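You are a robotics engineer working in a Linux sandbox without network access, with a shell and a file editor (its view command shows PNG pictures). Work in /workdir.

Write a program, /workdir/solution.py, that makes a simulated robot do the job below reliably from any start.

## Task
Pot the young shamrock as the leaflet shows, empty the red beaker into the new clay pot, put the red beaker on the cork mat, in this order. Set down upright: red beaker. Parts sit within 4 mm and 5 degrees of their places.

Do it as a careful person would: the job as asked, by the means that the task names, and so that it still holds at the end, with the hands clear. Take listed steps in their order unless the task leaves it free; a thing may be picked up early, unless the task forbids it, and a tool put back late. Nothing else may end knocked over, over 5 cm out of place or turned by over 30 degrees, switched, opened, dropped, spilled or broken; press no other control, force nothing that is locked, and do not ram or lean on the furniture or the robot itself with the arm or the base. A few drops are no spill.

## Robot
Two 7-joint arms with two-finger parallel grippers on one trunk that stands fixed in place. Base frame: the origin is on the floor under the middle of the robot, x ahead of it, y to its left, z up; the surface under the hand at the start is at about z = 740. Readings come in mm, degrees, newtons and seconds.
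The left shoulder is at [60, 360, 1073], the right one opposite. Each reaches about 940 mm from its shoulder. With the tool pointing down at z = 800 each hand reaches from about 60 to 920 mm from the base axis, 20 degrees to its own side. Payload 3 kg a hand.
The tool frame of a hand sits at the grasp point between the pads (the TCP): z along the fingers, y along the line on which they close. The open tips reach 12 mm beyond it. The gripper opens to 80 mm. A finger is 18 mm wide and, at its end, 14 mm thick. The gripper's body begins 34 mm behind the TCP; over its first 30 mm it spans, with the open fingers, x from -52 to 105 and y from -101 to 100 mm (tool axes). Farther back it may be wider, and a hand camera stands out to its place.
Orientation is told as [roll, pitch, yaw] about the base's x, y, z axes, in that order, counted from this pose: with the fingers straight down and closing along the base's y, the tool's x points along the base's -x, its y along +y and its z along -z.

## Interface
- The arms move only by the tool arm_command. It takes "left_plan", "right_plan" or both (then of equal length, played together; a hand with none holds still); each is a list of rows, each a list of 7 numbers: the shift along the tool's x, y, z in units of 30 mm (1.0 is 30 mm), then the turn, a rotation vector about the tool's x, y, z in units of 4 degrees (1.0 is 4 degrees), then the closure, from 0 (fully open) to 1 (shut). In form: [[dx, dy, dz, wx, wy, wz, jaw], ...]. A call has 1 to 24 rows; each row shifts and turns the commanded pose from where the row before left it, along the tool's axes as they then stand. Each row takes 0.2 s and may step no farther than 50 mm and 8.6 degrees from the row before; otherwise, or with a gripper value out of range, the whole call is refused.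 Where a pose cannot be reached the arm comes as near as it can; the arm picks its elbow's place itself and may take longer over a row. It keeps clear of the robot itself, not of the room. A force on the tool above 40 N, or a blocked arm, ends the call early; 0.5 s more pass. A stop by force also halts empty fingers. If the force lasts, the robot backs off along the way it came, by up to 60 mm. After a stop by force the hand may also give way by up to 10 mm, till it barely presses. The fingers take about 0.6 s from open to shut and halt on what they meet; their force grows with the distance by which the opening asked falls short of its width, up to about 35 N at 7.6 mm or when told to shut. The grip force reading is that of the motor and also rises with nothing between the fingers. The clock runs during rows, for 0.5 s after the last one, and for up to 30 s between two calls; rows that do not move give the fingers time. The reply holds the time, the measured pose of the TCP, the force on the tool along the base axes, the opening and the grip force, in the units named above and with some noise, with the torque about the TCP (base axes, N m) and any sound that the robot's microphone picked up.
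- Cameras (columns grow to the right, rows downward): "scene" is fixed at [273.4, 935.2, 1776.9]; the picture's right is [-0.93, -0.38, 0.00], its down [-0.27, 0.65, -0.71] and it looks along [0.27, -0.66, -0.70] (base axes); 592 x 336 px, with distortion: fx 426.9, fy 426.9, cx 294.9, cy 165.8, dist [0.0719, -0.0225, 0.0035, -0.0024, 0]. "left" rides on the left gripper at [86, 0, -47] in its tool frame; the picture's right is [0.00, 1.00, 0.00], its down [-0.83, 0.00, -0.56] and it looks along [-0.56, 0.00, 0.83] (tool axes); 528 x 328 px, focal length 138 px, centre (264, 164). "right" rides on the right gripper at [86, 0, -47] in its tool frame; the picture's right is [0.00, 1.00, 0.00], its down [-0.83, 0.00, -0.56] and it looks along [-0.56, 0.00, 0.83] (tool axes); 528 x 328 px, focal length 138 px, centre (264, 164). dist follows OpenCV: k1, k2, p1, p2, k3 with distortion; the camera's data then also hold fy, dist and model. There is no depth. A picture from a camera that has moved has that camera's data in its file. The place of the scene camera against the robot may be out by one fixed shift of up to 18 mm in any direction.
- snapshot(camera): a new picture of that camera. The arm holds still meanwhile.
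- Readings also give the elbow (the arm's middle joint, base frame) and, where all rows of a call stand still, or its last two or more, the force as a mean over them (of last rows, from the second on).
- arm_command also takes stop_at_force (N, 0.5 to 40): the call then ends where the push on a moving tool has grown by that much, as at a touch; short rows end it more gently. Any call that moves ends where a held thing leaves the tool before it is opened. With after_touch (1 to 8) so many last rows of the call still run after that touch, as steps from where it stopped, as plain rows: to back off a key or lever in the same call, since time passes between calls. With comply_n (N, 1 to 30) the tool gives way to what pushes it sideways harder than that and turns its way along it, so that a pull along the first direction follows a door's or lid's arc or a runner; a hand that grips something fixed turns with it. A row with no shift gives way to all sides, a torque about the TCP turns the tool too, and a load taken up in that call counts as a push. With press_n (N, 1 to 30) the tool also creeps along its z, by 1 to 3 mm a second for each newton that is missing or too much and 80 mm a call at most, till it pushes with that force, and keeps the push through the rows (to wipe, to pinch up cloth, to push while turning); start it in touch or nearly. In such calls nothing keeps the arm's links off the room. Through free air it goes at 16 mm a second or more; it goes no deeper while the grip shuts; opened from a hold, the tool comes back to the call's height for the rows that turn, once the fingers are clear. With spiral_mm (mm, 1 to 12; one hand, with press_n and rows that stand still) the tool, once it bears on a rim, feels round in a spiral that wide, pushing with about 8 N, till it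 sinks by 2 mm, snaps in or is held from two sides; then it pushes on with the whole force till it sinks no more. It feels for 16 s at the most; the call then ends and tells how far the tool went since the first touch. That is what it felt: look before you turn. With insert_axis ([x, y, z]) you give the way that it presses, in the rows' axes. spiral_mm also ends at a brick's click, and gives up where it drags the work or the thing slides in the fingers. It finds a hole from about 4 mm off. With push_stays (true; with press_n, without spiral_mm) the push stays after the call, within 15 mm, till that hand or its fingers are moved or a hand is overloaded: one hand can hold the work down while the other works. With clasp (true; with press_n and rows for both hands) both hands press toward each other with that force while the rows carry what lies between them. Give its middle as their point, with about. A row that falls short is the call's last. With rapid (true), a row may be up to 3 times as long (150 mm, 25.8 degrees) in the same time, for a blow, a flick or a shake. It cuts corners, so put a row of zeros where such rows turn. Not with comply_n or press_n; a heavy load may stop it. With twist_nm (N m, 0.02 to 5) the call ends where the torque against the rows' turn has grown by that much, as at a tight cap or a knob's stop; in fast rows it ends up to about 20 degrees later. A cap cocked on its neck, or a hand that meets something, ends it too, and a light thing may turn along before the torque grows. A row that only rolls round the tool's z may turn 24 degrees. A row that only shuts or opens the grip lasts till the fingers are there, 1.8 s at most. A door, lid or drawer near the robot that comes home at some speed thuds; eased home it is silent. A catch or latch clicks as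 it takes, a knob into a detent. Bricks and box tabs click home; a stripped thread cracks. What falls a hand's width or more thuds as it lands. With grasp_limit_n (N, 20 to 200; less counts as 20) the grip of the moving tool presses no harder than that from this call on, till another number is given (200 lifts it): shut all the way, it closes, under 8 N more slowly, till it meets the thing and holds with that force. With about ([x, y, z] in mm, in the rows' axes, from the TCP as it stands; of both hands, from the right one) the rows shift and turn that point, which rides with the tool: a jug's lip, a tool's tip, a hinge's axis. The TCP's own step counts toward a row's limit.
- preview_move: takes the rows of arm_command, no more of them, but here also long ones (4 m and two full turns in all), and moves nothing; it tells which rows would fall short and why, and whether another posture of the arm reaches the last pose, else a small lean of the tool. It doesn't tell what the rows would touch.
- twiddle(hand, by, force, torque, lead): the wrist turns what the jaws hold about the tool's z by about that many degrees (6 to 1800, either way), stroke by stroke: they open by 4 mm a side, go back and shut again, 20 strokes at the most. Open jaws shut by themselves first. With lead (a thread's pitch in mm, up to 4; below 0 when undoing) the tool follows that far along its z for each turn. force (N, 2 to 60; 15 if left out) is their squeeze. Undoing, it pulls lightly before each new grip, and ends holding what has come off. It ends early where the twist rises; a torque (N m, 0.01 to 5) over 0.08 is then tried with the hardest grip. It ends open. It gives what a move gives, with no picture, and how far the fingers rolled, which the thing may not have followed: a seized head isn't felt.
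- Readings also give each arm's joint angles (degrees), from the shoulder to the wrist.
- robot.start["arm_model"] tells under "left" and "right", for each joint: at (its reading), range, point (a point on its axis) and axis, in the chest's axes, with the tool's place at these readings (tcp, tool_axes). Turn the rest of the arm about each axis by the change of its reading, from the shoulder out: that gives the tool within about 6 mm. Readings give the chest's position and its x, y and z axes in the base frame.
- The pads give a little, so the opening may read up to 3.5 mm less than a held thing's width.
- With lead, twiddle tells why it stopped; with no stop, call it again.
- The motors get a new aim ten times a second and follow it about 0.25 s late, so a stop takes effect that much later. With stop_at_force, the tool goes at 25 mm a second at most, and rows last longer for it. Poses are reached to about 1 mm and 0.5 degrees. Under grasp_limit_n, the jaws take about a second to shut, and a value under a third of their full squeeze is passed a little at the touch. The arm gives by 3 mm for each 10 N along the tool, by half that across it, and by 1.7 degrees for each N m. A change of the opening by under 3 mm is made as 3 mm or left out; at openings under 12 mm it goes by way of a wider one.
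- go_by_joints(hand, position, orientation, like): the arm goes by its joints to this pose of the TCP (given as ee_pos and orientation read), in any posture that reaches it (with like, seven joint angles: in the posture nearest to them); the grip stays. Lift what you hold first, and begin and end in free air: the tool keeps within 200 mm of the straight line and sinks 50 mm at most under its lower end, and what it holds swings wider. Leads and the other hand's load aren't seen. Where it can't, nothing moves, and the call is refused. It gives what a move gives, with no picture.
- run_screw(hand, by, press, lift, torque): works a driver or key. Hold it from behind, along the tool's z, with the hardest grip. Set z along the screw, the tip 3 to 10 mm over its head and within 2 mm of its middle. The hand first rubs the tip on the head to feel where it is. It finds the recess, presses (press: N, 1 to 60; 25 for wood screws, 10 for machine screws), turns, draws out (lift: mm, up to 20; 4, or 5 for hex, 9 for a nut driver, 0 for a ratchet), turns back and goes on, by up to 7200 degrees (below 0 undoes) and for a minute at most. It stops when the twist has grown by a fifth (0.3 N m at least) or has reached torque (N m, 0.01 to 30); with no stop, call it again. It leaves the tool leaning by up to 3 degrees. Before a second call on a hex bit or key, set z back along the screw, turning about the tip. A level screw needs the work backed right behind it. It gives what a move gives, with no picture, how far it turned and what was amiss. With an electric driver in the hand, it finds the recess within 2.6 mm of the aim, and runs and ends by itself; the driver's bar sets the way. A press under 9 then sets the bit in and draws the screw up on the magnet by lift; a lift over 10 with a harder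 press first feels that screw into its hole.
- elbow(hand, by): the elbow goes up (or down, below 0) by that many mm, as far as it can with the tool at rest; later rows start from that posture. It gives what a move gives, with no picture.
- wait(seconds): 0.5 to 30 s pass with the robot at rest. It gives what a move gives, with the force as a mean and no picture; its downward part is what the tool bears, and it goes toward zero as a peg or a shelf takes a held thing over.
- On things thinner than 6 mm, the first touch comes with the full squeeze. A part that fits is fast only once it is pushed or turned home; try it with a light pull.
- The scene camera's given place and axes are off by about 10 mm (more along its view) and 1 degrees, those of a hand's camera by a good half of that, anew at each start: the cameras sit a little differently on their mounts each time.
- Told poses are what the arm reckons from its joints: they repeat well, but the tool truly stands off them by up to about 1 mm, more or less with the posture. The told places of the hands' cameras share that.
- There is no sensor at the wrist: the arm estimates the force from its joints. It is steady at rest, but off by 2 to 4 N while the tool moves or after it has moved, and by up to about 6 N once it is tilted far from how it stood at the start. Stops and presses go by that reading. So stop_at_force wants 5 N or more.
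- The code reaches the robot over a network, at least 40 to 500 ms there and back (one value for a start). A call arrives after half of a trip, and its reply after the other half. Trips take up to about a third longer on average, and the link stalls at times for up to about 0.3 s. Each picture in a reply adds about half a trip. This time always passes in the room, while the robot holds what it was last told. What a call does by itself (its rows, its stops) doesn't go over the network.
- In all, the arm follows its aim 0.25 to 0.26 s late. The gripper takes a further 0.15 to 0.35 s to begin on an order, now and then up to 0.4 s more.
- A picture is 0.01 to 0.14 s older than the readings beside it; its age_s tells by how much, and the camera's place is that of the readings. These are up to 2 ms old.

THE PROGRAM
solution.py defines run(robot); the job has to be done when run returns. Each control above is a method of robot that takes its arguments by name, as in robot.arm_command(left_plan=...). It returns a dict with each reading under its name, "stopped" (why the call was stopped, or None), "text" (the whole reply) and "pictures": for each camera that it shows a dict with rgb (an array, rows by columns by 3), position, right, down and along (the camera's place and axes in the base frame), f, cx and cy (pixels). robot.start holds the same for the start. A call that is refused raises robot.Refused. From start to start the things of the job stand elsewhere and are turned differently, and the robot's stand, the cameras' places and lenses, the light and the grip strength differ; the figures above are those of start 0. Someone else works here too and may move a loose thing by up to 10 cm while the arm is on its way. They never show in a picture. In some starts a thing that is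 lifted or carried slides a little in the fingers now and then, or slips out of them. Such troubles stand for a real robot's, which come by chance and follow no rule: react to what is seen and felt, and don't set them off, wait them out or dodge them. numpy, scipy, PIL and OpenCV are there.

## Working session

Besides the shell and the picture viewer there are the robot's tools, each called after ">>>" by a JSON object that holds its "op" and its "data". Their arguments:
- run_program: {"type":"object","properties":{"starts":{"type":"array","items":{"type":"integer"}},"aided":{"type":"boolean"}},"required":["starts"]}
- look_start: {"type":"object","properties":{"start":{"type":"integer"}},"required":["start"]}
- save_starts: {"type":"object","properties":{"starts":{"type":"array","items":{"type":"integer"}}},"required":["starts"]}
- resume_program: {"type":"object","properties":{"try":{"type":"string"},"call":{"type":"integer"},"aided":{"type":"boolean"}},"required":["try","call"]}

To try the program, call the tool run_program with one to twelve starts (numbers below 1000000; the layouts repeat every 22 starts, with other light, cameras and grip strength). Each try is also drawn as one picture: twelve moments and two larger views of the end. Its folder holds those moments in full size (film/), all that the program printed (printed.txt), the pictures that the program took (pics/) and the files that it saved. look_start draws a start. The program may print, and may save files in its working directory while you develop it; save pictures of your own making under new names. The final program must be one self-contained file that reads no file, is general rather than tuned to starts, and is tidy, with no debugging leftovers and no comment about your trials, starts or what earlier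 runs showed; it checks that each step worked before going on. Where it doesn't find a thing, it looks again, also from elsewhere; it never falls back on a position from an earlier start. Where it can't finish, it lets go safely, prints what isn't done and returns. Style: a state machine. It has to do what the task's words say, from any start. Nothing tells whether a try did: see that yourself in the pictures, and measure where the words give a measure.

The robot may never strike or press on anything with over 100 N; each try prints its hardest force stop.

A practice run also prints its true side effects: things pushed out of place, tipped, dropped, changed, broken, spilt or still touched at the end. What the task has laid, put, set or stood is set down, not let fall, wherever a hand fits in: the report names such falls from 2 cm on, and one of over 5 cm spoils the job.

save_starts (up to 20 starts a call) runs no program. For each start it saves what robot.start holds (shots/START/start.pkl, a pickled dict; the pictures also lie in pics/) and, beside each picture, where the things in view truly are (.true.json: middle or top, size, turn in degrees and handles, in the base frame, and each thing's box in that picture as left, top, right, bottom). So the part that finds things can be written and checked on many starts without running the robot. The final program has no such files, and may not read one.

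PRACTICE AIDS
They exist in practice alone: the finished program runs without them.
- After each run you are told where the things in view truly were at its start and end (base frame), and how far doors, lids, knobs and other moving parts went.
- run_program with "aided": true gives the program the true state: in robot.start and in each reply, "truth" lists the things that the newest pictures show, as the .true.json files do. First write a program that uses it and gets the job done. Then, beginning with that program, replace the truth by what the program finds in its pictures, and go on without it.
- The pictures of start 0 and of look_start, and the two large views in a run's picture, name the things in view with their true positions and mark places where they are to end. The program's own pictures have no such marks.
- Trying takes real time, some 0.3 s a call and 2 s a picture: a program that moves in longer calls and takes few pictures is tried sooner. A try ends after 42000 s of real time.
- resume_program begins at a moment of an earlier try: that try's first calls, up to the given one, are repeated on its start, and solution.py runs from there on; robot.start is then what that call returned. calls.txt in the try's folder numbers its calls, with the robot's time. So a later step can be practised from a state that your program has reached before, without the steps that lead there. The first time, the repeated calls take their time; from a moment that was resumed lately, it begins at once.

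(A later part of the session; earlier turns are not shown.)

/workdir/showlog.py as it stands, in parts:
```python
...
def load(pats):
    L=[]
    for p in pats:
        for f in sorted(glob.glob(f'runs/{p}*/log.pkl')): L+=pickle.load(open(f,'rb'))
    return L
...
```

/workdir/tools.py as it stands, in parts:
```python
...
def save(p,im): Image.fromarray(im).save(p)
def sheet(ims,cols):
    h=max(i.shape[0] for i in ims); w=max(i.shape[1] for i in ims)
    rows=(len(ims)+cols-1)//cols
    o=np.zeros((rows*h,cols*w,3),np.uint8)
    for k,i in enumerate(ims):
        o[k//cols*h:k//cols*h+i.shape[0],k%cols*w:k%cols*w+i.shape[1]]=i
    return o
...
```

>>> {"op": "run_program", "data": {"starts": [1,8], "aided": true}}

```text
start 1: the program ran to its end; ended at 36 s after 22 calls; force stops 0; side effects: none; picture: runs/034_start1/film.png
truly, at the start (base frame, mm): wooden pot stand middle [815.0, -55.0, 750.0], turned -97.0 degrees; yellow name label middle [632.0, -222.0, 769.0], turned -104.0 degrees; glazed saucer middle [592.0, 110.0, 753.0], turned 177.0 degrees; new clay pot middle [826.0, 201.0, 783.0], turned -81.0 degrees; drainage disc middle [592.0, 293.0, 746.0], turned -47.0 degrees; coir disc middle [780.0, 340.0, 747.0], turned 86.0 degrees; young shamrock middle [804.0, -223.0, 763.0], turned 8.0 degrees; red beaker middle [842.0, -348.0, 810.0], turned -130.0 degrees; cork mat top [652.0, -360.0, 745.0], turned 30.0 degrees; third young leaf tuft middle [779.0, -219.0, 838.0], turned to 0.0 degrees (shut -45.0, open 60.0); little label block middle [632.0, -222.0, 750.0], turned -104.0 degrees; fourth young leaf tuft middle [792.0, -246.0, 836.0], turned to 0.0 degrees (shut -45.0, open 60.0); cork mat middle [652.0, -360.0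, 743.0], turned 30.0 degrees; second young leaf tuft middle [800.0, -195.0, 834.0], turned to 0.0 degrees (shut -45.0, open 60.0); fifth young leaf tuft middle [823.0, -243.0, 834.0], turned to 0.0 degrees (shut -45.0, open 60.0); first young leaf tuft middle [831.0, -211.0, 830.0], turned to 0.0 degrees (shut -45.0, open 60.0)
truly, at the end (base frame, mm): wooden pot stand middle [815.0, -55.0, 750.0], turned -97.0 degrees; yellow name label middle [632.0, -222.0, 769.0], turned -104.0 degrees; glazed saucer middle [592.0, 110.0, 753.0], turned 177.0 degrees; new clay pot middle [826.0, 201.0, 783.0], turned -81.0 degrees; drainage disc middle [592.0, 293.0, 746.0], turned -47.0 degrees; coir disc middle [780.0, 340.0, 747.0], turned 86.0 degrees; young shamrock middle [804.0, -223.0, 763.0], turned 8.0 degrees; red beaker middle [842.0, -348.0, 810.0], turned -130.0 degrees; cork mat top [652.0, -360.0, 745.0], turned 30.0 degrees
truly, parts that move: third young leaf tuft turns from -45 (shut) to 60 (open) degrees: 0 at the start, 0 to 0 on the way, 0 at the end; fourth young leaf tuft turns from -45 (shut) to 60 (open) degrees: 0 at the start, 0 to 0 on the way, 0 at the end; second young leaf tuft turns from -45 (shut) to 60 (open) degrees: 0 at the start, 0 to 0 on the way, 0 at the end; fifth young leaf tuft turns from -45 (shut) to 60 (open) degrees: 0 at the start, 0 to 0 on the way, 0 at the end; first young leaf tuft turns from -45 (shut) to 60 (open) degrees: 0 at the start, 0 to 0 on the way, 0 at the end
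True [0.2] [-3. -0.  3.  0. -1. -0.  0.] | True [0.2] [ 5. -0. -6.  0.  3. -0. -2.] | True [0.2] [ 4.  0. -5. -0.  3.  0. -2.] | True [0.7] [-4. -0.  6.  0. -4. -0.  2.] | True [3.5] [ 5.  0. -5. -0. -0.  0.  0.] | True 3.0999999999999996
True [0.2] [ 1. -0. -1.  0.  0. -0. -0.] | True [0.2] [ 8. -0. -9. -0.  4.  0. -3.] | True [0.2] [ 6. -0. -8. -0.  4.  0. -2.] | True [0.7] [-3. -1.  4.  1. -3. -1.  1.] | True [3.5] [ 7.  0. -7. -0.  1.  0. -1.] | True 2.3999999999999986

start 8: the program ran to its end; ended at 34 s after 22 calls; force stops 0; side effects: none; picture: runs/034_start8/film.png
truly, at the start (base frame, mm): wooden pot stand middle [644.0, -73.0, 750.0], turned -92.0 degrees; yellow name label middle [609.0, -264.0, 769.0], turned -98.0 degrees; glazed saucer middle [855.0, 298.0, 753.0], turned -52.0 degrees; new clay pot middle [633.0, 181.0, 783.0], turned 176.0 degrees; drainage disc middle [805.0, 76.0, 746.0], turned 131.0 degrees; coir disc middle [857.0, -25.0, 747.0], turned -115.0 degrees; young shamrock middle [901.0, -130.0, 763.0], turned -116.0 degrees; red beaker middle [705.0, -257.0, 810.0], turned -72.0 degrees; cork mat top [732.0, -480.0, 745.0], turned -73.0 degrees; little label block middle [609.0, -264.0, 750.0], turned -98.0 degrees
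truly, at the end (base frame, mm): wooden pot stand middle [644.0, -73.0, 750.0], turned -92.0 degrees; yellow name label middle [609.0, -264.0, 769.0], turned -98.0 degrees; glazed saucer middle [855.0, 298.0, 753.0], turned -52.0 degrees; new clay pot middle [633.0, 181.0, 783.0], turned 176.0 degrees; drainage disc middle [805.0, 76.0, 746.0], turned 131.0 degrees; coir disc middle [857.0, -25.0, 747.0], turned -115.0 degrees; young shamrock middle [901.0, -130.0, 763.0], turned -116.0 degrees; red beaker middle [705.0, -257.0, 810.0], turned -72.0 degrees; cork mat top [732.0, -480.0, 745.0], turned -73.0 degrees
truly, parts that move: fourth young leaf tuft turns from -45 (shut) to 60 (open) degrees: 0 at the start, 0 to 0 on the way, 0 at the end; fifth young leaf tuft turns from -45 (shut) to 60 (open) degrees: 0 at the start, 0 to 0 on the way, 0 at the end; third young leaf tuft turns from -45 (shut) to 60 (open) degrees: 0 at the start, 0 to 0 on the way, 0 at the end; first young leaf tuft turns from -45 (shut) to 60 (open) degrees: 0 at the start, 0 to 0 on the way, 0 at the end; second young leaf tuft turns from -45 (shut) to 60 (open) degrees: 0 at the start, 0 to 0 on the way, 0 at the end
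True [0.2] [-3.  0.  3. -0. -1. -0.  0.] | True [0.2] [ 5. -0. -6.  0.  2.  0. -1.] | True [0.2] [ 4. -0. -5.  0.  2. -0. -2.] | True [0.7] [-4. -0.  7. -0. -5.  0.  2.] | True [3.5] [ 4.  0. -4. -0.  1. -0. -1.] | True 2.299999999999999
True [0.2] [ 1. -0. -1.  0.  0. -0. -0.] | True [0.2] [ 8. -0. -9. -0.  4.  0. -2.] | True [0.2] [ 6. -1. -8.  0.  4. -0. -3.] | True [0.7] [-3. -0.  4.  0. -3. -0.  1.] | True [3.5] [ 8. -0. -7. -0.  1.  1. -1.] | True 2.1000000000000014
```

```bash
cd /workdir; python3 -c "
from tools import *
V=pickle.load(open('runs/034_start8/survey.pkl','rb'))
save('tmp/a.png',sheet([np.ascontiguousarray(v['pic']['rgb'][::-1,::-1]) for v in V],3))"
```

```text
(no output)
```

View /workdir/tmp/a.png

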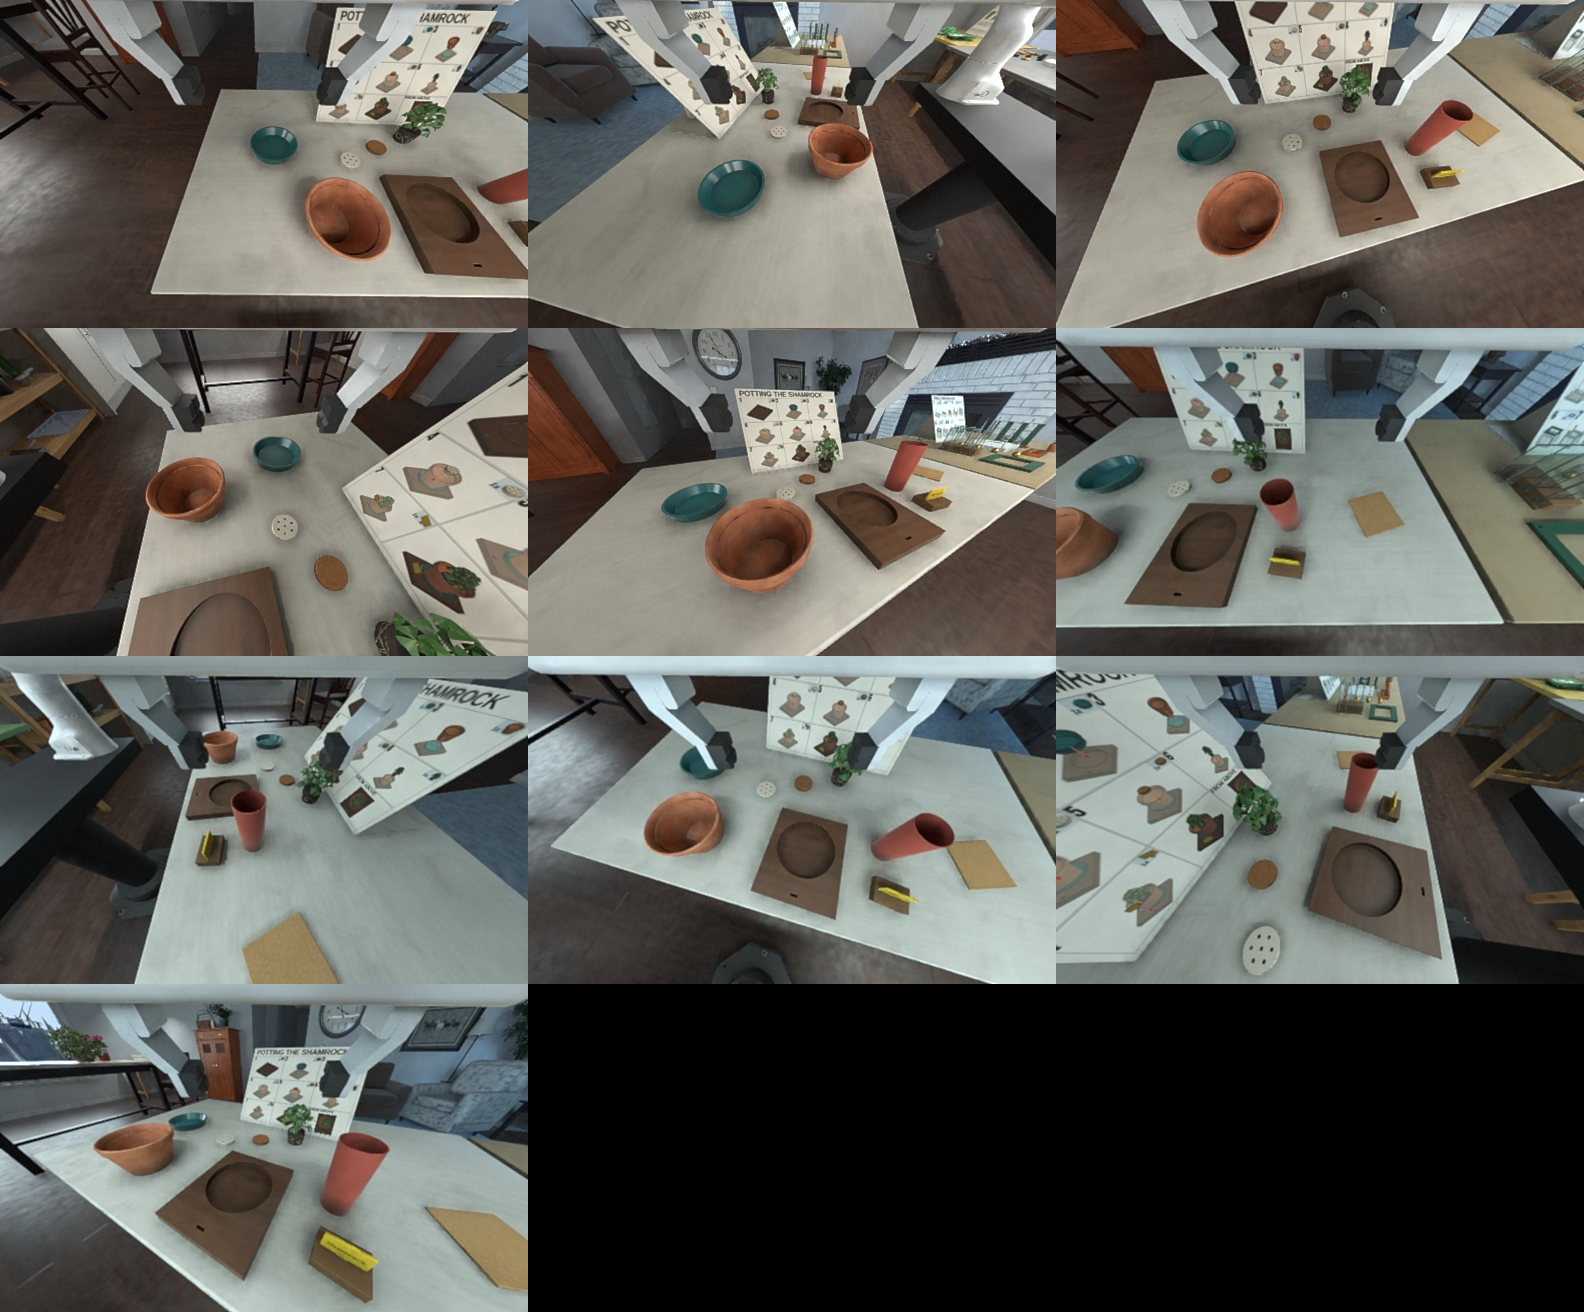

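```bash
cd /workdir; sed -i 's/for cam,az,lean in .*/for cam,az,lean in [((570,330,1080),0,-8),((700,400,1050),-80,-15),((600,60,1080),-15,-15),((720,-10,1040),75,-10),((550,200,1010),-25,12)]:/; s/print(ok,st.round(1),np.round(np.degrees(q\[0\]-a.joints)),end=. | .)/(ok and st[0]<5) or print(cam,ok,st)/; s/print(a.swing(P,q\[0\]),rd\[.time_s.\]-t)/a.swing(P,q[0])/' /tmp/survey_tail.py; cat src/00_head.py src/20_arm.py /tmp/survey_tail.py > solution.py; tail -12 solution.py
```

```text
import pickle
def run(robot):
    rd=dict(robot.start); arms=[Arm(robot,s,rd) for s in ('left','right')]; out=[]
    for a in arms:
        s=a.outward
        for cam,az,lean in [((570,330,1080),0,-8),((700,400,1050),-80,-15),((600,60,1080),-15,-15),((720,-10,1040),75,-10),((550,200,1010),-25,12)]:
            R=leaning(az*s,lean); P=frame(np.array(cam)*[1,s,1]-R@[86,0,-47],R)
            q,st=a.chain.solve(P[None]); ok=a.follow([P],45,8); r=robot.snapshot(camera=a.side)
            (ok and st[0]<5) or print(cam,ok,st)
            out.append(dict(side=a.side,pic=r['pictures'][a.side],pose=a.pose,opening=a.opening,truth=r.get('truth')))
        P=frame((430,s*480,1120),leaning(0,0)); q,st=a.chain.solve(P[None]); t=rd['time_s']; a.swing(P,q[0])
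    pickle.dump(out,open('survey.pkl','wb'))
```

>>> {"op": "run_program", "data": {"starts": [110,112,115,116,117,119,120,123,127,128], "aided": true}}

```text
start 110: the program ran to its end; ended at 35 s after 22 calls; force stops 0; side effects: none; picture: runs/035_start110/film.png
truly, at the start (base frame, mm): wooden pot stand middle [799.0, -62.0, 750.0], turned -110.0 degrees; yellow name label middle [611.0, -185.0, 769.0], turned -66.0 degrees; glazed saucer middle [638.0, 170.0, 753.0], turned -9.0 degrees; new clay pot middle [815.0, 155.0, 783.0], turned -90.0 degrees; drainage disc middle [842.0, 308.0, 746.0], turned -101.0 degrees; coir disc middle [613.0, 445.0, 747.0], turned 102.0 degrees; young shamrock middle [736.0, -259.0, 763.0], turned -36.0 degrees; red beaker middle [878.0, -312.0, 810.0], turned -62.0 degrees; cork mat top [658.0, -388.0, 745.0], turned 8.0 degrees; fourth young leaf tuft middle [711.0, -267.0, 836.0], turned to 0.0 degrees (shut -45.0, open 60.0); third young leaf tuft middle [720.0, -239.0, 838.0], turned to 0.0 degrees (shut -45.0, open 60.0)
truly, at the end (base frame, mm): wooden pot stand middle [799.0, -62.0, 750.0], turned -110.0 degrees; yellow name label middle [611.0, -185.0, 769.0], turned -66.0 degrees; glazed saucer middle [638.0, 170.0, 753.0], turned -9.0 degrees; new clay pot middle [815.0, 155.0, 783.0], turned -90.0 degrees; drainage disc middle [842.0, 308.0, 746.0], turned -101.0 degrees; coir disc middle [613.0, 445.0, 747.0], turned 102.0 degrees; young shamrock middle [736.0, -259.0, 763.0], turned -36.0 degrees; red beaker middle [878.0, -312.0, 810.0], turned -62.0 degrees; cork mat top [658.0, -388.0, 745.0], turned 8.0 degrees
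truly, parts that move: fourth young leaf tuft turns from -45 (shut) to 60 (open) degrees: 0 at the start, 0 to 0 on the way, 0 at the end; third young leaf tuft turns from -45 (shut) to 60 (open) degrees: 0 at the start, 0 to 0 on the way, 0 at the end; second young leaf tuft turns from -45 (shut) to 60 (open) degrees: 0 at the start, 0 to 0 on the way, 0 at the end; first young leaf tuft turns from -45 (shut) to 60 (open) degrees: 0 at the start, 0 to 0 on the way, 0 at the end; fifth young leaf tuft turns from -45 (shut) to 60 (open) degrees: 0 at the start, 0 to 0 on the way, 0 at the end

start 112: the program ran to its end; ended at 34 s after 22 calls; force stops 0; side effects: none; picture: runs/035_start112/film.png
truly, at the start (base frame, mm): wooden pot stand middle [787.0, 32.0, 750.0], turned 7.0 degrees; yellow name label middle [623.0, -75.0, 769.0], turned -109.0 degrees; glazed saucer middle [629.0, 288.0, 753.0], turned 36.0 degrees; new clay pot middle [857.0, 389.0, 783.0], turned 113.0 degrees; drainage disc middle [569.0, 468.0, 746.0], turned 135.0 degrees; coir disc middle [691.0, 504.0, 747.0], turned -70.0 degrees; young shamrock middle [805.0, -151.0, 763.0], turned 12.0 degrees; red beaker middle [783.0, -391.0, 810.0], turned 35.0 degrees; cork mat top [647.0, -246.0, 745.0], turned -43.0 degrees; third young leaf tuft middle [780.0, -150.0, 838.0], turned to 0.0 degrees (shut -45.0, open 60.0); fourth young leaf tuft middle [794.0, -176.0, 836.0], turned to 0.0 degrees (shut -45.0, open 60.0)
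truly, at the end (base frame, mm): wooden pot stand middle [787.0, 32.0, 750.0], turned 7.0 degrees; yellow name label middle [623.0, -75.0, 769.0], turned -109.0 degrees; glazed saucer middle [629.0, 288.0, 753.0], turned 36.0 degrees; new clay pot middle [857.0, 389.0, 783.0], turned 113.0 degrees; drainage disc middle [569.0, 468.0, 746.0], turned 135.0 degrees; coir disc middle [691.0, 504.0, 747.0], turned -70.0 degrees; young shamrock middle [805.0, -151.0, 763.0], turned 12.0 degrees; red beaker middle [783.0, -391.0, 810.0], turned 35.0 degrees; cork mat top [647.0, -246.0, 745.0], turned -43.0 degrees
truly, parts that move: third young leaf tuft turns from -45 (shut) to 60 (open) degrees: 0 at the start, 0 to 0 on the way, 0 at the end; fourth young leaf tuft turns from -45 (shut) to 60 (open) degrees: 0 at the start, 0 to 0 on the way, 0 at the end; second young leaf tuft turns from -45 (shut) to 60 (open) degrees: 0 at the start, 0 to 0 on the way, 0 at the end; first young leaf tuft turns from -45 (shut) to 60 (open) degrees: 0 at the start, 0 to 0 on the way, 0 at the end; fifth young leaf tuft turns from -45 (shut) to 60 (open) degrees: 0 at the start, 0 to 0 on the way, 0 at the end

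start 115: the program ran to its end; ended at 40 s after 22 calls; force stops 0; side effects: none; picture: runs/035_start115/film.png
truly, at the start (base frame, mm): wooden pot stand middle [825.0, -74.0, 750.0], turned -103.0 degrees; yellow name label middle [618.0, -177.0, 769.0], turned -101.0 degrees; glazed saucer middle [604.0, 239.0, 753.0], turned -179.0 degrees; new clay pot middle [765.0, 288.0, 783.0], turned 89.0 degrees; drainage disc middle [590.0, 386.0, 746.0], turned -158.0 degrees; coir disc middle [742.0, 449.0, 747.0], turned -146.0 degrees; young shamrock middle [622.0, -1.0, 763.0], turned 142.0 degrees; red beaker middle [863.0, -316.0, 810.0], turned 91.0 degrees; cork mat top [653.0, -369.0, 745.0], turned -50.0 degrees; second young leaf tuft middle [605.0, -23.0, 834.0], turned to 0.0 degrees (shut -45.0, open 60.0); fifth young leaf tuft middle [624.0, 27.0, 834.0], turned to 0.0 degrees (shut -45.0, open 60.0); third young leaf tuft middle [637.0, -22.0, 838.0], turned to 0.0 degrees (shut -45.0, open 60.0); first young leaf tuft middle [595.0, 10.0, 830.0], turned to 0.0 degrees (shut -45.0, open 60.0); fourth young leaf tuft middle [648.0, 6.0, 836.0], turned to 0.0 degrees (shut -45.0, open 60.0); little label block middle [618.0, -177.0, 750.0], turned -101.0 degrees; cork mat middle [653.0, -369.0, 743.0], turned -50.0 degrees
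truly, at the end (base frame, mm): wooden pot stand middle [825.0, -74.0, 750.0], turned -103.0 degrees; yellow name label middle [618.0, -177.0, 769.0], turned -101.0 degrees; glazed saucer middle [604.0, 239.0, 753.0], turned -179.0 degrees; new clay pot middle [765.0, 288.0, 783.0], turned 89.0 degrees; drainage disc middle [590.0, 386.0, 746.0], turned -158.0 degrees; coir disc middle [742.0, 449.0, 747.0], turned -146.0 degrees; young shamrock middle [622.0, -1.0, 763.0], turned 142.0 degrees; red beaker middle [863.0, -316.0, 810.0], turned 91.0 degrees; cork mat top [653.0, -369.0, 745.0], turned -50.0 degrees
truly, parts that move: second young leaf tuft turns from -45 (shut) to 60 (open) degrees: 0 at the start, 0 to 0 on the way, 0 at the end; fifth young leaf tuft turns from -45 (shut) to 60 (open) degrees: 0 at the start, 0 to 0 on the way, 0 at the end; third young leaf tuft turns from -45 (shut) to 60 (open) degrees: 0 at the start, 0 to 0 on the way, 0 at the end; first young leaf tuft turns from -45 (shut) to 60 (open) degrees: 0 at the start, 0 to 0 on the way, 0 at the end; fourth young leaf tuft turns from -45 (shut) to 60 (open) degrees: 0 at the start, 0 to 0 on the way, 0 at the end

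start 116: the program ran to its end; ended at 40 s after 22 calls; force stops 0; side effects: none; picture: runs/035_start116/film.png
truly, at the start (base frame, mm): wooden pot stand middle [777.0, -128.0, 750.0], turned 170.0 degrees; yellow name label middle [591.0, -256.0, 769.0], turned -67.0 degrees; glazed saucer middle [579.0, 125.0, 753.0], turned 49.0 degrees; new clay pot middle [823.0, 127.0, 783.0], turned -66.0 degrees; drainage disc middle [587.0, -81.0, 746.0], turned -30.0 degrees; coir disc middle [802.0, 365.0, 747.0], turned -135.0 degrees; young shamrock middle [851.0, -303.0, 763.0], turned -164.0 degrees; red beaker middle [774.0, -474.0, 810.0], turned 117.0 degrees; cork mat top [608.0, -420.0, 745.0], turned -1.0 degrees
truly, at the end (base frame, mm): wooden pot stand middle [777.0, -128.0, 750.0], turned 170.0 degrees; yellow name label middle [591.0, -256.0, 769.0], turned -67.0 degrees; glazed saucer middle [579.0, 125.0, 753.0], turned 49.0 degrees; new clay pot middle [823.0, 127.0, 783.0], turned -66.0 degrees; drainage disc middle [587.0, -81.0, 746.0], turned -30.0 degrees; coir disc middle [802.0, 365.0, 747.0], turned -135.0 degrees; young shamrock middle [851.0, -303.0, 763.0], turned -164.0 degrees; red beaker middle [774.0, -474.0, 810.0], turned 117.0 degrees; cork mat top [608.0, -420.0, 745.0], turned -1.0 degrees; cork mat middle [608.0, -420.0, 743.0], turned -1.0 degrees
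truly, parts that move: fifth young leaf tuft turns from -45 (shut) to 60 (open) degrees: 0 at the start, 0 to 0 on the way, 0 at the end; fourth young leaf tuft turns from -45 (shut) to 60 (open) degrees: 0 at the start, 0 to 0 on the way, 0 at the end; first young leaf tuft turns from -45 (shut) to 60 (open) degrees: 0 at the start, 0 to 0 on the way, 0 at the end; third young leaf tuft turns from -45 (shut) to 60 (open) degrees: 0 at the start, 0 to 0 on the way, 0 at the end; second young leaf tuft turns from -45 (shut) to 60 (open) degrees: 0 at the start, 0 to 0 on the way, 0 at the end

start 117: the program ran to its end; ended at 34 s after 22 calls; force stops 0; side effects: none; picture: runs/035_start117/film.png
truly, at the start (base frame, mm): wooden pot stand middle [790.0, 17.0, 750.0], turned -84.0 degrees; yellow name label middle [616.0, -98.0, 769.0], turned -112.0 degrees; glazed saucer middle [758.0, 406.0, 753.0], turned 171.0 degrees; new clay pot middle [734.0, 223.0, 783.0], turned -177.0 degrees; drainage disc middle [604.0, 92.0, 746.0], turned 88.0 degrees; coir disc middle [615.0, 495.0, 747.0], turned -107.0 degrees; young shamrock middle [840.0, -154.0, 763.0], turned 45.0 degrees; red beaker middle [663.0, -397.0, 810.0], turned 152.0 degrees; cork mat top [588.0, -211.0, 745.0], turned 91.0 degrees; cork mat middle [588.0, -211.0, 743.0], turned 91.0 degrees
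truly, at the end (base frame, mm): wooden pot stand middle [790.0, 17.0, 750.0], turned -84.0 degrees; yellow name label middle [616.0, -98.0, 769.0], turned -112.0 degrees; glazed saucer middle [758.0, 406.0, 753.0], turned 171.0 degrees; new clay pot middle [734.0, 223.0, 783.0], turned -177.0 degrees; drainage disc middle [604.0, 92.0, 746.0], turned 88.0 degrees; coir disc middle [615.0, 495.0, 747.0], turned -107.0 degrees; young shamrock middle [840.0, -154.0, 763.0], turned 45.0 degrees; red beaker middle [663.0, -397.0, 810.0], turned 152.0 degrees; cork mat top [588.0, -211.0, 745.0], turned 91.0 degrees
truly, parts that move: second young leaf tuft turns from -45 (shut) to 60 (open) degrees: 0 at the start, 0 to 0 on the way, 0 at the end; third young leaf tuft turns from -45 (shut) to 60 (open) degrees: 0 at the start, 0 to 0 on the way, 0 at the end; first young leaf tuft turns from -45 (shut) to 60 (open) degrees: 0 at the start, 0 to 0 on the way, 0 at the end; fifth young leaf tuft turns from -45 (shut) to 60 (open) degrees: 0 at the start, 0 to 0 on the way, 0 at the end; fourth young leaf tuft turns from -45 (shut) to 60 (open) degrees: 0 at the start, 0 to 0 on the way, 0 at the end

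start 119: the program ran to its end; ended at 37 s after 22 calls; force stops 0; side effects: none; picture: runs/035_start119/film.png
truly, at the start (base frame, mm): wooden pot stand middle [608.0, 9.0, 750.0], turned -2.0 degrees; yellow name label middle [612.0, -154.0, 769.0], turned -101.0 degrees; glazed saucer middle [620.0, 215.0, 753.0], turned -87.0 degrees; new clay pot middle [828.0, 218.0, 783.0], turned -86.0 degrees; drainage disc middle [716.0, 345.0, 746.0], turned -166.0 degrees; coir disc middle [884.0, 352.0, 747.0], turned 17.0 degrees; young shamrock middle [746.0, 82.0, 763.0], turned -90.0 degrees; red beaker middle [750.0, -309.0, 810.0], turned -45.0 degrees; cork mat top [611.0, -377.0, 745.0], turned -118.0 degrees; little label block middle [612.0, -154.0, 750.0], turned -101.0 degrees; cork mat middle [611.0, -377.0, 743.0], turned -118.0 degrees; fourth young leaf tuft middle [725.0, 98.0, 836.0], turned to 0.0 degrees (shut -45.0, open 60.0); third young leaf tuft middle [753.0, 107.0, 838.0], turned to 0.0 degrees (shut -45.0, open 60.0); fifth young leaf tuft middle [723.0, 67.0, 834.0], turned to 0.0 degrees (shut -45.0, open 60.0); second young leaf tuft middle [774.0, 82.0, 834.0], turned to 0.0 degrees (shut -45.0, open 60.0); first young leaf tuft middle [754.0, 54.0, 830.0], turned to 0.0 degrees (shut -45.0, open 60.0)
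truly, at the end (base frame, mm): wooden pot stand middle [608.0, 9.0, 750.0], turned -2.0 degrees; yellow name label middle [612.0, -154.0, 769.0], turned -101.0 degrees; glazed saucer middle [620.0, 215.0, 753.0], turned -87.0 degrees; new clay pot middle [828.0, 218.0, 783.0], turned -86.0 degrees; drainage disc middle [716.0, 345.0, 746.0], turned -166.0 degrees; coir disc middle [884.0, 352.0, 747.0], turned 17.0 degrees; young shamrock middle [746.0, 82.0, 763.0], turned -90.0 degrees; red beaker middle [750.0, -309.0, 810.0], turned -45.0 degrees; cork mat top [611.0, -377.0, 745.0], turned -118.0 degrees; cork mat middle [611.0, -377.0, 743.0], turned -118.0 degrees
truly, parts that move: fourth young leaf tuft turns from -45 (shut) to 60 (open) degrees: 0 at the start, 0 to 0 on the way, 0 at the end; third young leaf tuft turns from -45 (shut) to 60 (open) degrees: 0 at the start, 0 to 0 on the way, 0 at the end; fifth young leaf tuft turns from -45 (shut) to 60 (open) degrees: 0 at the start, 0 to 0 on the way, 0 at the end; second young leaf tuft turns from -45 (shut) to 60 (open) degrees: 0 at the start, 0 to 0 on the way, 0 at the end; first young leaf tuft turns from -45 (shut) to 60 (open) degrees: 0 at the start, 0 to 0 on the way, 0 at the end

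start 120: the program ran to its end; ended at 42 s after 22 calls; force stops 0; side effects: none; picture: runs/035_start120/film.png
truly, at the start (base frame, mm): wooden pot stand middle [811.0, -81.0, 750.0], turned -161.0 degrees; yellow name label middle [648.0, -86.0, 769.0], turned -95.0 degrees; glazed saucer middle [614.0, 257.0, 753.0], turned -95.0 degrees; new clay pot middle [815.0, 276.0, 783.0], turned 168.0 degrees; drainage disc middle [599.0, 392.0, 746.0], turned 75.0 degrees; coir disc middle [842.0, 442.0, 747.0], turned 24.0 degrees; young shamrock middle [781.0, -320.0, 763.0], turned 138.0 degrees; red beaker middle [557.0, -79.0, 810.0], turned -76.0 degrees; cork mat top [616.0, -222.0, 745.0], turned -95.0 degrees; cork mat middle [616.0, -222.0, 743.0], turned -95.0 degrees; first young leaf tuft middle [755.0, -307.0, 830.0], turned to 0.0 degrees (shut -45.0, open 60.0); little label block middle [648.0, -86.0, 750.0], turned -95.0 degrees
truly, at the end (base frame, mm): wooden pot stand middle [811.0, -81.0, 750.0], turned -161.0 degrees; yellow name label middle [648.0, -86.0, 769.0], turned -95.0 degrees; glazed saucer middle [614.0, 257.0, 753.0], turned -95.0 degrees; new clay pot middle [815.0, 276.0, 783.0], turned 168.0 degrees; drainage disc middle [599.0, 392.0, 746.0], turned 75.0 degrees; coir disc middle [842.0, 442.0, 747.0], turned 24.0 degrees; young shamrock middle [781.0, -320.0, 763.0], turned 138.0 degrees; red beaker middle [557.0, -79.0, 810.0], turned -76.0 degrees; cork mat top [616.0, -222.0, 745.0], turned -95.0 degrees
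truly, parts that move: first young leaf tuft turns from -45 (shut) to 60 (open) degrees: 0 at the start, 0 to 0 on the way, 0 at the end; fifth young leaf tuft turns from -45 (shut) to 60 (open) degrees: 0 at the start, 0 to 0 on the way, 0 at the end; fourth young leaf tuft turns from -45 (shut) to 60 (open) degrees: 0 at the start, 0 to 0 on the way, 0 at the end; second young leaf tuft turns from -45 (shut) to 60 (open) degrees: 0 at the start, 0 to 0 on the way, 0 at the end; third young leaf tuft turns from -45 (shut) to 60 (open) degrees: 0 at the start, 0 to 0 on the way, 0 at the end

start 123: the program ran to its end; ended at 41 s after 22 calls; force stops 0; side effects: none; picture: runs/035_start123/film.png
truly, at the start (base frame, mm): wooden pot stand middle [805.0, -172.0, 750.0], turned -81.0 degrees; yellow name label middle [606.0, -288.0, 769.0], turned -100.0 degrees; glazed saucer middle [623.0, 104.0, 753.0], turned -31.0 degrees; new clay pot middle [827.0, 35.0, 783.0], turned -6.0 degrees; drainage disc middle [653.0, 277.0, 746.0], turned 17.0 degrees; coir disc middle [869.0, 287.0, 747.0], turned 35.0 degrees; young shamrock middle [762.0, -368.0, 763.0], turned -156.0 degrees; red beaker middle [850.0, -506.0, 810.0], turned 160.0 degrees; cork mat top [710.0, -528.0, 745.0], turned -115.0 degrees
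truly, at the end (base frame, mm): wooden pot stand middle [805.0, -172.0, 750.0], turned -81.0 degrees; yellow name label middle [606.0, -288.0, 769.0], turned -100.0 degrees; glazed saucer middle [623.0, 104.0, 753.0], turned -31.0 degrees; new clay pot middle [827.0, 35.0, 783.0], turned -6.0 degrees; drainage disc middle [653.0, 277.0, 746.0], turned 17.0 degrees; coir disc middle [869.0, 287.0, 747.0], turned 35.0 degrees; young shamrock middle [762.0, -368.0, 763.0], turned -156.0 degrees; red beaker middle [850.0, -506.0, 810.0], turned 160.0 degrees; cork mat top [710.0, -528.0, 745.0], turned -115.0 degrees; first young leaf tuft middle [739.0, -387.0, 830.0], turned to 0.0 degrees (shut -45.0, open 60.0); fifth young leaf tuft middle [739.0, -354.0, 834.0], turned to 0.0 degrees (shut -45.0, open 60.0)
truly, parts that move: fourth young leaf tuft turns from -45 (shut) to 60 (open) degrees: 0 at the start, 0 to 0 on the way, 0 at the end; fifth young leaf tuft turns from -45 (shut) to 60 (open) degrees: 0 at the start, 0 to 0 on the way, 0 at the end; first young leaf tuft turns from -45 (shut) to 60 (open) degrees: 0 at the start, 0 to 0 on the way, 0 at the end; third young leaf tuft turns from -45 (shut) to 60 (open) degrees: 0 at the start, 0 to 0 on the way, 0 at the end; second young leaf tuft turns from -45 (shut) to 60 (open) degrees: 0 at the start, 0 to 0 on the way, 0 at the end

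start 127: the program ran to its end; ended at 35 s after 22 calls; force stops 0; side effects: none; picture: runs/035_start127/film.png
truly, at the start (base frame, mm): wooden pot stand middle [769.0, -23.0, 750.0], turned -91.0 degrees; yellow name label middle [627.0, -185.0, 769.0], turned -111.0 degrees; glazed saucer middle [648.0, 228.0, 753.0], turned -1.0 degrees; new clay pot middle [867.0, 312.0, 783.0], turned 82.0 degrees; drainage disc middle [642.0, 467.0, 746.0], turned -122.0 degrees; coir disc middle [774.0, 154.0, 747.0], turned -65.0 degrees; young shamrock middle [823.0, -156.0, 763.0], turned -2.0 degrees; red beaker middle [572.0, -20.0, 810.0], turned -14.0 degrees; cork mat top [729.0, -318.0, 745.0], turned 124.0 degrees; third young leaf tuft middle [799.0, -148.0, 838.0], turned to 0.0 degrees (shut -45.0, open 60.0); little label block middle [627.0, -185.0, 750.0], turned -111.0 degrees; fourth young leaf tuft middle [807.0, -177.0, 836.0], turned to 0.0 degrees (shut -45.0, open 60.0); second young leaf tuft middle [824.0, -128.0, 834.0], turned to 0.0 degrees (shut -45.0, open 60.0); fifth young leaf tuft middle [838.0, -179.0, 834.0], turned to 0.0 degrees (shut -45.0, open 60.0); first young leaf tuft middle [852.0, -149.0, 830.0], turned to 0.0 degrees (shut -45.0, open 60.0)
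truly, at the end (base frame, mm): wooden pot stand middle [769.0, -23.0, 750.0], turned -91.0 degrees; yellow name label middle [627.0, -185.0, 769.0], turned -111.0 degrees; glazed saucer middle [648.0, 228.0, 753.0], turned -1.0 degrees; new clay pot middle [867.0, 312.0, 783.0], turned 82.0 degrees; drainage disc middle [642.0, 467.0, 746.0], turned -122.0 degrees; coir disc middle [774.0, 154.0, 747.0], turned -65.0 degrees; young shamrock middle [823.0, -156.0, 763.0], turned -2.0 degrees; red beaker middle [572.0, -20.0, 810.0], turned -14.0 degrees; cork mat top [729.0, -318.0, 745.0], turned 124.0 degrees
truly, parts that move: third young leaf tuft turns from -45 (shut) to 60 (open) degrees: 0 at the start, 0 to 0 on the way, 0 at the end; fourth young leaf tuft turns from -45 (shut) to 60 (open) degrees: 0 at the start, 0 to 0 on the way, 0 at the end; second young leaf tuft turns from -45 (shut) to 60 (open) degrees: 0 at the start, 0 to 0 on the way, 0 at the end; fifth young leaf tuft turns from -45 (shut) to 60 (open) degrees: 0 at the start, 0 to 0 on the way, 0 at the end; first young leaf tuft turns from -45 (shut) to 60 (open) degrees: 0 at the start, 0 to 0 on the way, 0 at the end

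start 128: the program ran to its end; ended at 41 s after 22 calls; force stops 0; side effects: none; picture: runs/035_start128/film.png
truly, at the start (base frame, mm): wooden pot stand middle [814.0, -247.0, 750.0], turned -133.0 degrees; yellow name label middle [640.0, -245.0, 769.0], turned -90.0 degrees; glazed saucer middle [633.0, 99.0, 753.0], turned -139.0 degrees; new clay pot middle [841.0, 67.0, 783.0], turned 111.0 degrees; drainage disc middle [771.0, 415.0, 746.0], turned -7.0 degrees; coir disc middle [633.0, 260.0, 747.0], turned 78.0 degrees; young shamrock middle [563.0, -259.0, 763.0], turned -8.0 degrees; red beaker middle [588.0, -88.0, 810.0], turned -42.0 degrees; cork mat top [605.0, -371.0, 745.0], turned -87.0 degrees; third young leaf tuft middle [540.0, -249.0, 838.0], turned to 0.0 degrees (shut -45.0, open 60.0); fourth young leaf tuft middle [545.0, -278.0, 836.0], turned to 0.0 degrees (shut -45.0, open 60.0); fifth young leaf tuft middle [576.0, -284.0, 834.0], turned to 0.0 degrees (shut -45.0, open 60.0); second young leaf tuft middle [566.0, -232.0, 834.0], turned to 0.0 degrees (shut -45.0, open 60.0); first young leaf tuft middle [592.0, -255.0, 830.0], turned to 0.0 degrees (shut -45.0, open 60.0); little label block middle [640.0, -245.0, 750.0], turned -90.0 degrees; cork mat middle [605.0, -371.0, 743.0], turned -87.0 degrees
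truly, at the end (base frame, mm): wooden pot stand middle [814.0, -247.0, 750.0], turned -133.0 degrees; yellow name label middle [640.0, -245.0, 769.0], turned -90.0 degrees; glazed saucer middle [633.0, 99.0, 753.0], turned -139.0 degrees; new clay pot middle [841.0, 67.0, 783.0], turned 111.0 degrees; drainage disc middle [771.0, 415.0, 746.0], turned -7.0 degrees; coir disc middle [633.0, 260.0, 747.0], turned 78.0 degrees; young shamrock middle [563.0, -259.0, 763.0], turned -8.0 degrees; red beaker middle [588.0, -88.0, 810.0], turned -42.0 degrees; cork mat top [605.0, -371.0, 745.0], turned -87.0 degrees; fourth young leaf tuft middle [545.0, -278.0, 836.0], turned to 0.0 degrees (shut -45.0, open 60.0); fifth young leaf tuft middle [576.0, -284.0, 834.0], turned to 0.0 degrees (shut -45.0, open 60.0); third young leaf tuft middle [540.0, -249.0, 838.0], turned to 0.0 degrees (shut -45.0, open 60.0); first young leaf tuft middle [592.0, -255.0, 830.0], turned to 0.0 degrees (shut -45.0, open 60.0); second young leaf tuft middle [566.0, -232.0, 834.0], turned to 0.0 degrees (shut -45.0, open 60.0); cork mat middle [605.0, -371.0, 743.0], turned -87.0 degrees
truly, parts that move: third young leaf tuft turns from -45 (shut) to 60 (open) degrees: 0 at the start, 0 to 0 on the way, 0 at the end; fourth young leaf tuft turns from -45 (shut) to 60 (open) degrees: 0 at the start, 0 to 0 on the way, 0 at the end; fifth young leaf tuft turns from -45 (shut) to 60 (open) degrees: 0 at the start, 0 to 0 on the way, 0 at the end; second young leaf tuft turns from -45 (shut) to 60 (open) degrees: 0 at the start, 0 to 0 on the way, 0 at the end; first young leaf tuft turns from -45 (shut) to 60 (open) degrees: 0 at the start, 0 to 0 on the way, 0 at the end
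```

```bash
cd /workdir
cat >> tools.py <<'E'
import glob
NAMES={'wooden pot stand':'stand','yellow name label':'label','glazed saucer':'saucer','new clay pot':'pot','drainage disc':'drain','coir disc':'coir','young shamrock':'plant','red beaker':'beaker','cork mat':'mat','little label block':'block','leaflet':'leaflet'}
def surveys(): return sorted(glob.glob('/workdir/runs/03[45]_start*/survey.pkl'))
def true_of(V):
    T={}
    for v in V:
        for t in v['truth'] or []:
            if t['name'] in NAMES and 'centre' in t: T[NAMES[t['name']]]=t
    return T
E
python3 -c "
from tools import *
S=[pickle.load(open(f,'rb')) for f in surveys()]
for V in S: T=true_of(V); print(len(T),T.get('leaflet'))
print(true_of(S[0]))
save('tmp/a.png',sheet([np.ascontiguousarray(V[2+5*(i%2)]['pic']['rgb'][::-1,::-1]) for i,V in enumerate(S)],3))"
```

```text
11 {'name': 'leaflet', 'centre': [1066.0, -64.0, 873.0], 'size': [420.0, 193.0, 265.0], 'yaw': -95.0, 'tilt': 0, 'foot_top_z': [740.0, 1005.0]}
11 {'name': 'leaflet', 'centre': [1070.0, -76.0, 873.0], 'size': [420.0, 193.0, 265.0], 'yaw': -93.0, 'tilt': 0, 'foot_top_z': [740.0, 1005.0]}
11 {'name': 'leaflet', 'centre': [1062.0, -71.0, 873.0], 'size': [420.0, 193.0, 265.0], 'yaw': -87.0, 'tilt': 0, 'foot_top_z': [740.0, 1005.0]}
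11 {'name': 'leaflet', 'centre': [1034.0, 51.0, 873.0], 'size': [420.0, 193.0, 265.0], 'yaw': -82.0, 'tilt': 0, 'foot_top_z': [740.0, 1005.0]}
11 {'name': 'leaflet', 'centre': [1073.0, 59.0, 873.0], 'size': [420.0, 193.0, 265.0], 'yaw': -89.0, 'tilt': 0, 'foot_top_z': [740.0, 1005.0]}
11 {'name': 'leaflet', 'centre': [1062.0, -210.0, 873.0], 'size': [420.0, 193.0, 265.0], 'yaw': -86.0, 'tilt': 0, 'foot_top_z': [740.0, 1005.0]}
11 {'name': 'leaflet', 'centre': [1053.0, -53.0, 873.0], 'size': [420.0, 193.0, 265.0], 'yaw': -80.0, 'tilt': 0, 'foot_top_z': [740.0, 1005.0]}
11 {'name': 'leaflet', 'centre': [1047.0, -101.0, 873.0], 'size': [420.0, 193.0, 265.0], 'yaw': -86.0, 'tilt': 0, 'foot_top_z': [740.0, 1005.0]}
11 {'name': 'leaflet', 'centre': [1056.0, 126.0, 873.0], 'size': [420.0, 193.0, 265.0], 'yaw': -94.0, 'tilt': 0, 'foot_top_z': [740.0, 1005.0]}
11 {'name': 'leaflet', 'centre': [1091.0, -181.0, 873.0], 'size': [420.0, 193.0, 265.0], 'yaw': -91.0, 'tilt': 0, 'foot_top_z': [740.0, 1005.0]}
11 {'name': 'leaflet', 'centre': [1016.0, -93.0, 873.0], 'size': [420.0, 193.0, 265.0], 'yaw': -82.0, 'tilt': 0, 'foot_top_z': [740.0, 1005.0]}
11 {'name': 'leaflet', 'centre': [1074.0, -93.0, 873.0], 'size': [420.0, 193.0, 265.0], 'yaw': -91.0, 'tilt': 0, 'foot_top_z': [740.0, 1005.0]}
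{'stand': {'name': 'wooden pot stand', 'centre': [815.0, -55.0, 750.0], 'size': [176.0, 208.0, 21.0], 'yaw': -97.0, 'tilt': 0, 'foot_top_z': [740.0, 761.0]}, 'label': {'name': 'yellow name label', 'centre': [632.0, -222.0, 769.0], 'size': [56.0, 4.0, 44.0], 'yaw': -104.0, 'tilt': 0, 'foot_top_z': [747.0, 791.0]}, 'saucer': {'name': 'glazed saucer', 'centre': [592.0, 110.0, 753.0], 'size': [143.0, 143.0, 27.0], 'yaw': 177.0, 'tilt': 0, 'foot_top_z': [740.0, 767.0]}, 'pot': {'name': 'new clay pot', 'centre': [826.0, 201.0, 783.0], 'size': [142.0, 142.0, 86.0], 'yaw': -81.0, 'tilt': 0, 'foot_top_z': [740.0, 826.0]}, 'drain': {'name': 'drainage disc', 'centre': [592.0, 293.0, 746.0], 'size': [56.0, 56.0, 12.0], 'yaw': -47.0, 'tilt': 0, 'foot_top_z': [740.0, 752.0]}, 'coir': {'name': 'coir disc', 'centre': [780.0, 340.0, 747.0], 'size': [56.0, 56.0, 13.0], 'yaw': 86.0, 'tilt': 0, 'foot_top_z': [740.0, 753.0]}, 'plant': {'name': 'young shamrock', 'centre': [804.0, -223.0, 763.0], 'size': [55.0, 55.0, 46.0], 'yaw': 8.0, 'tilt': 0, 'foot_top_z': [740.0, 786.0]}, 'beaker': {'name': 'red beaker', 'centre': [842.0, -348.0, 810.0], 'size': [60.0, 58.0, 140.0], 'yaw': -130.0, 'tilt': 0, 'foot_top_z': [740.0, 880.0]}, 'block': {'name': 'little label block', 'centre': [632.0, -222.0, 750.0], 'size': [68.0, 50.0, 21.0], 'yaw': -104.0, 'tilt': 0, 'foot_top_z': [740.0, 761.0]}, 'mat': {'name': 'cork mat', 'centre': [652.0, -360.0, 743.0], 'size': [110.0, 110.0, 6.0], 'yaw': 30.0, 'tilt': 0, 'foot_top_z': [740.0, 746.0]}, 'leaflet': {'name': 'leaflet', 'centre': [1066.0, -64.0, 873.0], 'size': [420.0, 193.0, 265.0], 'yaw': -95.0, 'tilt': 0, 'foot_top_z': [740.0, 1005.0]}}
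```

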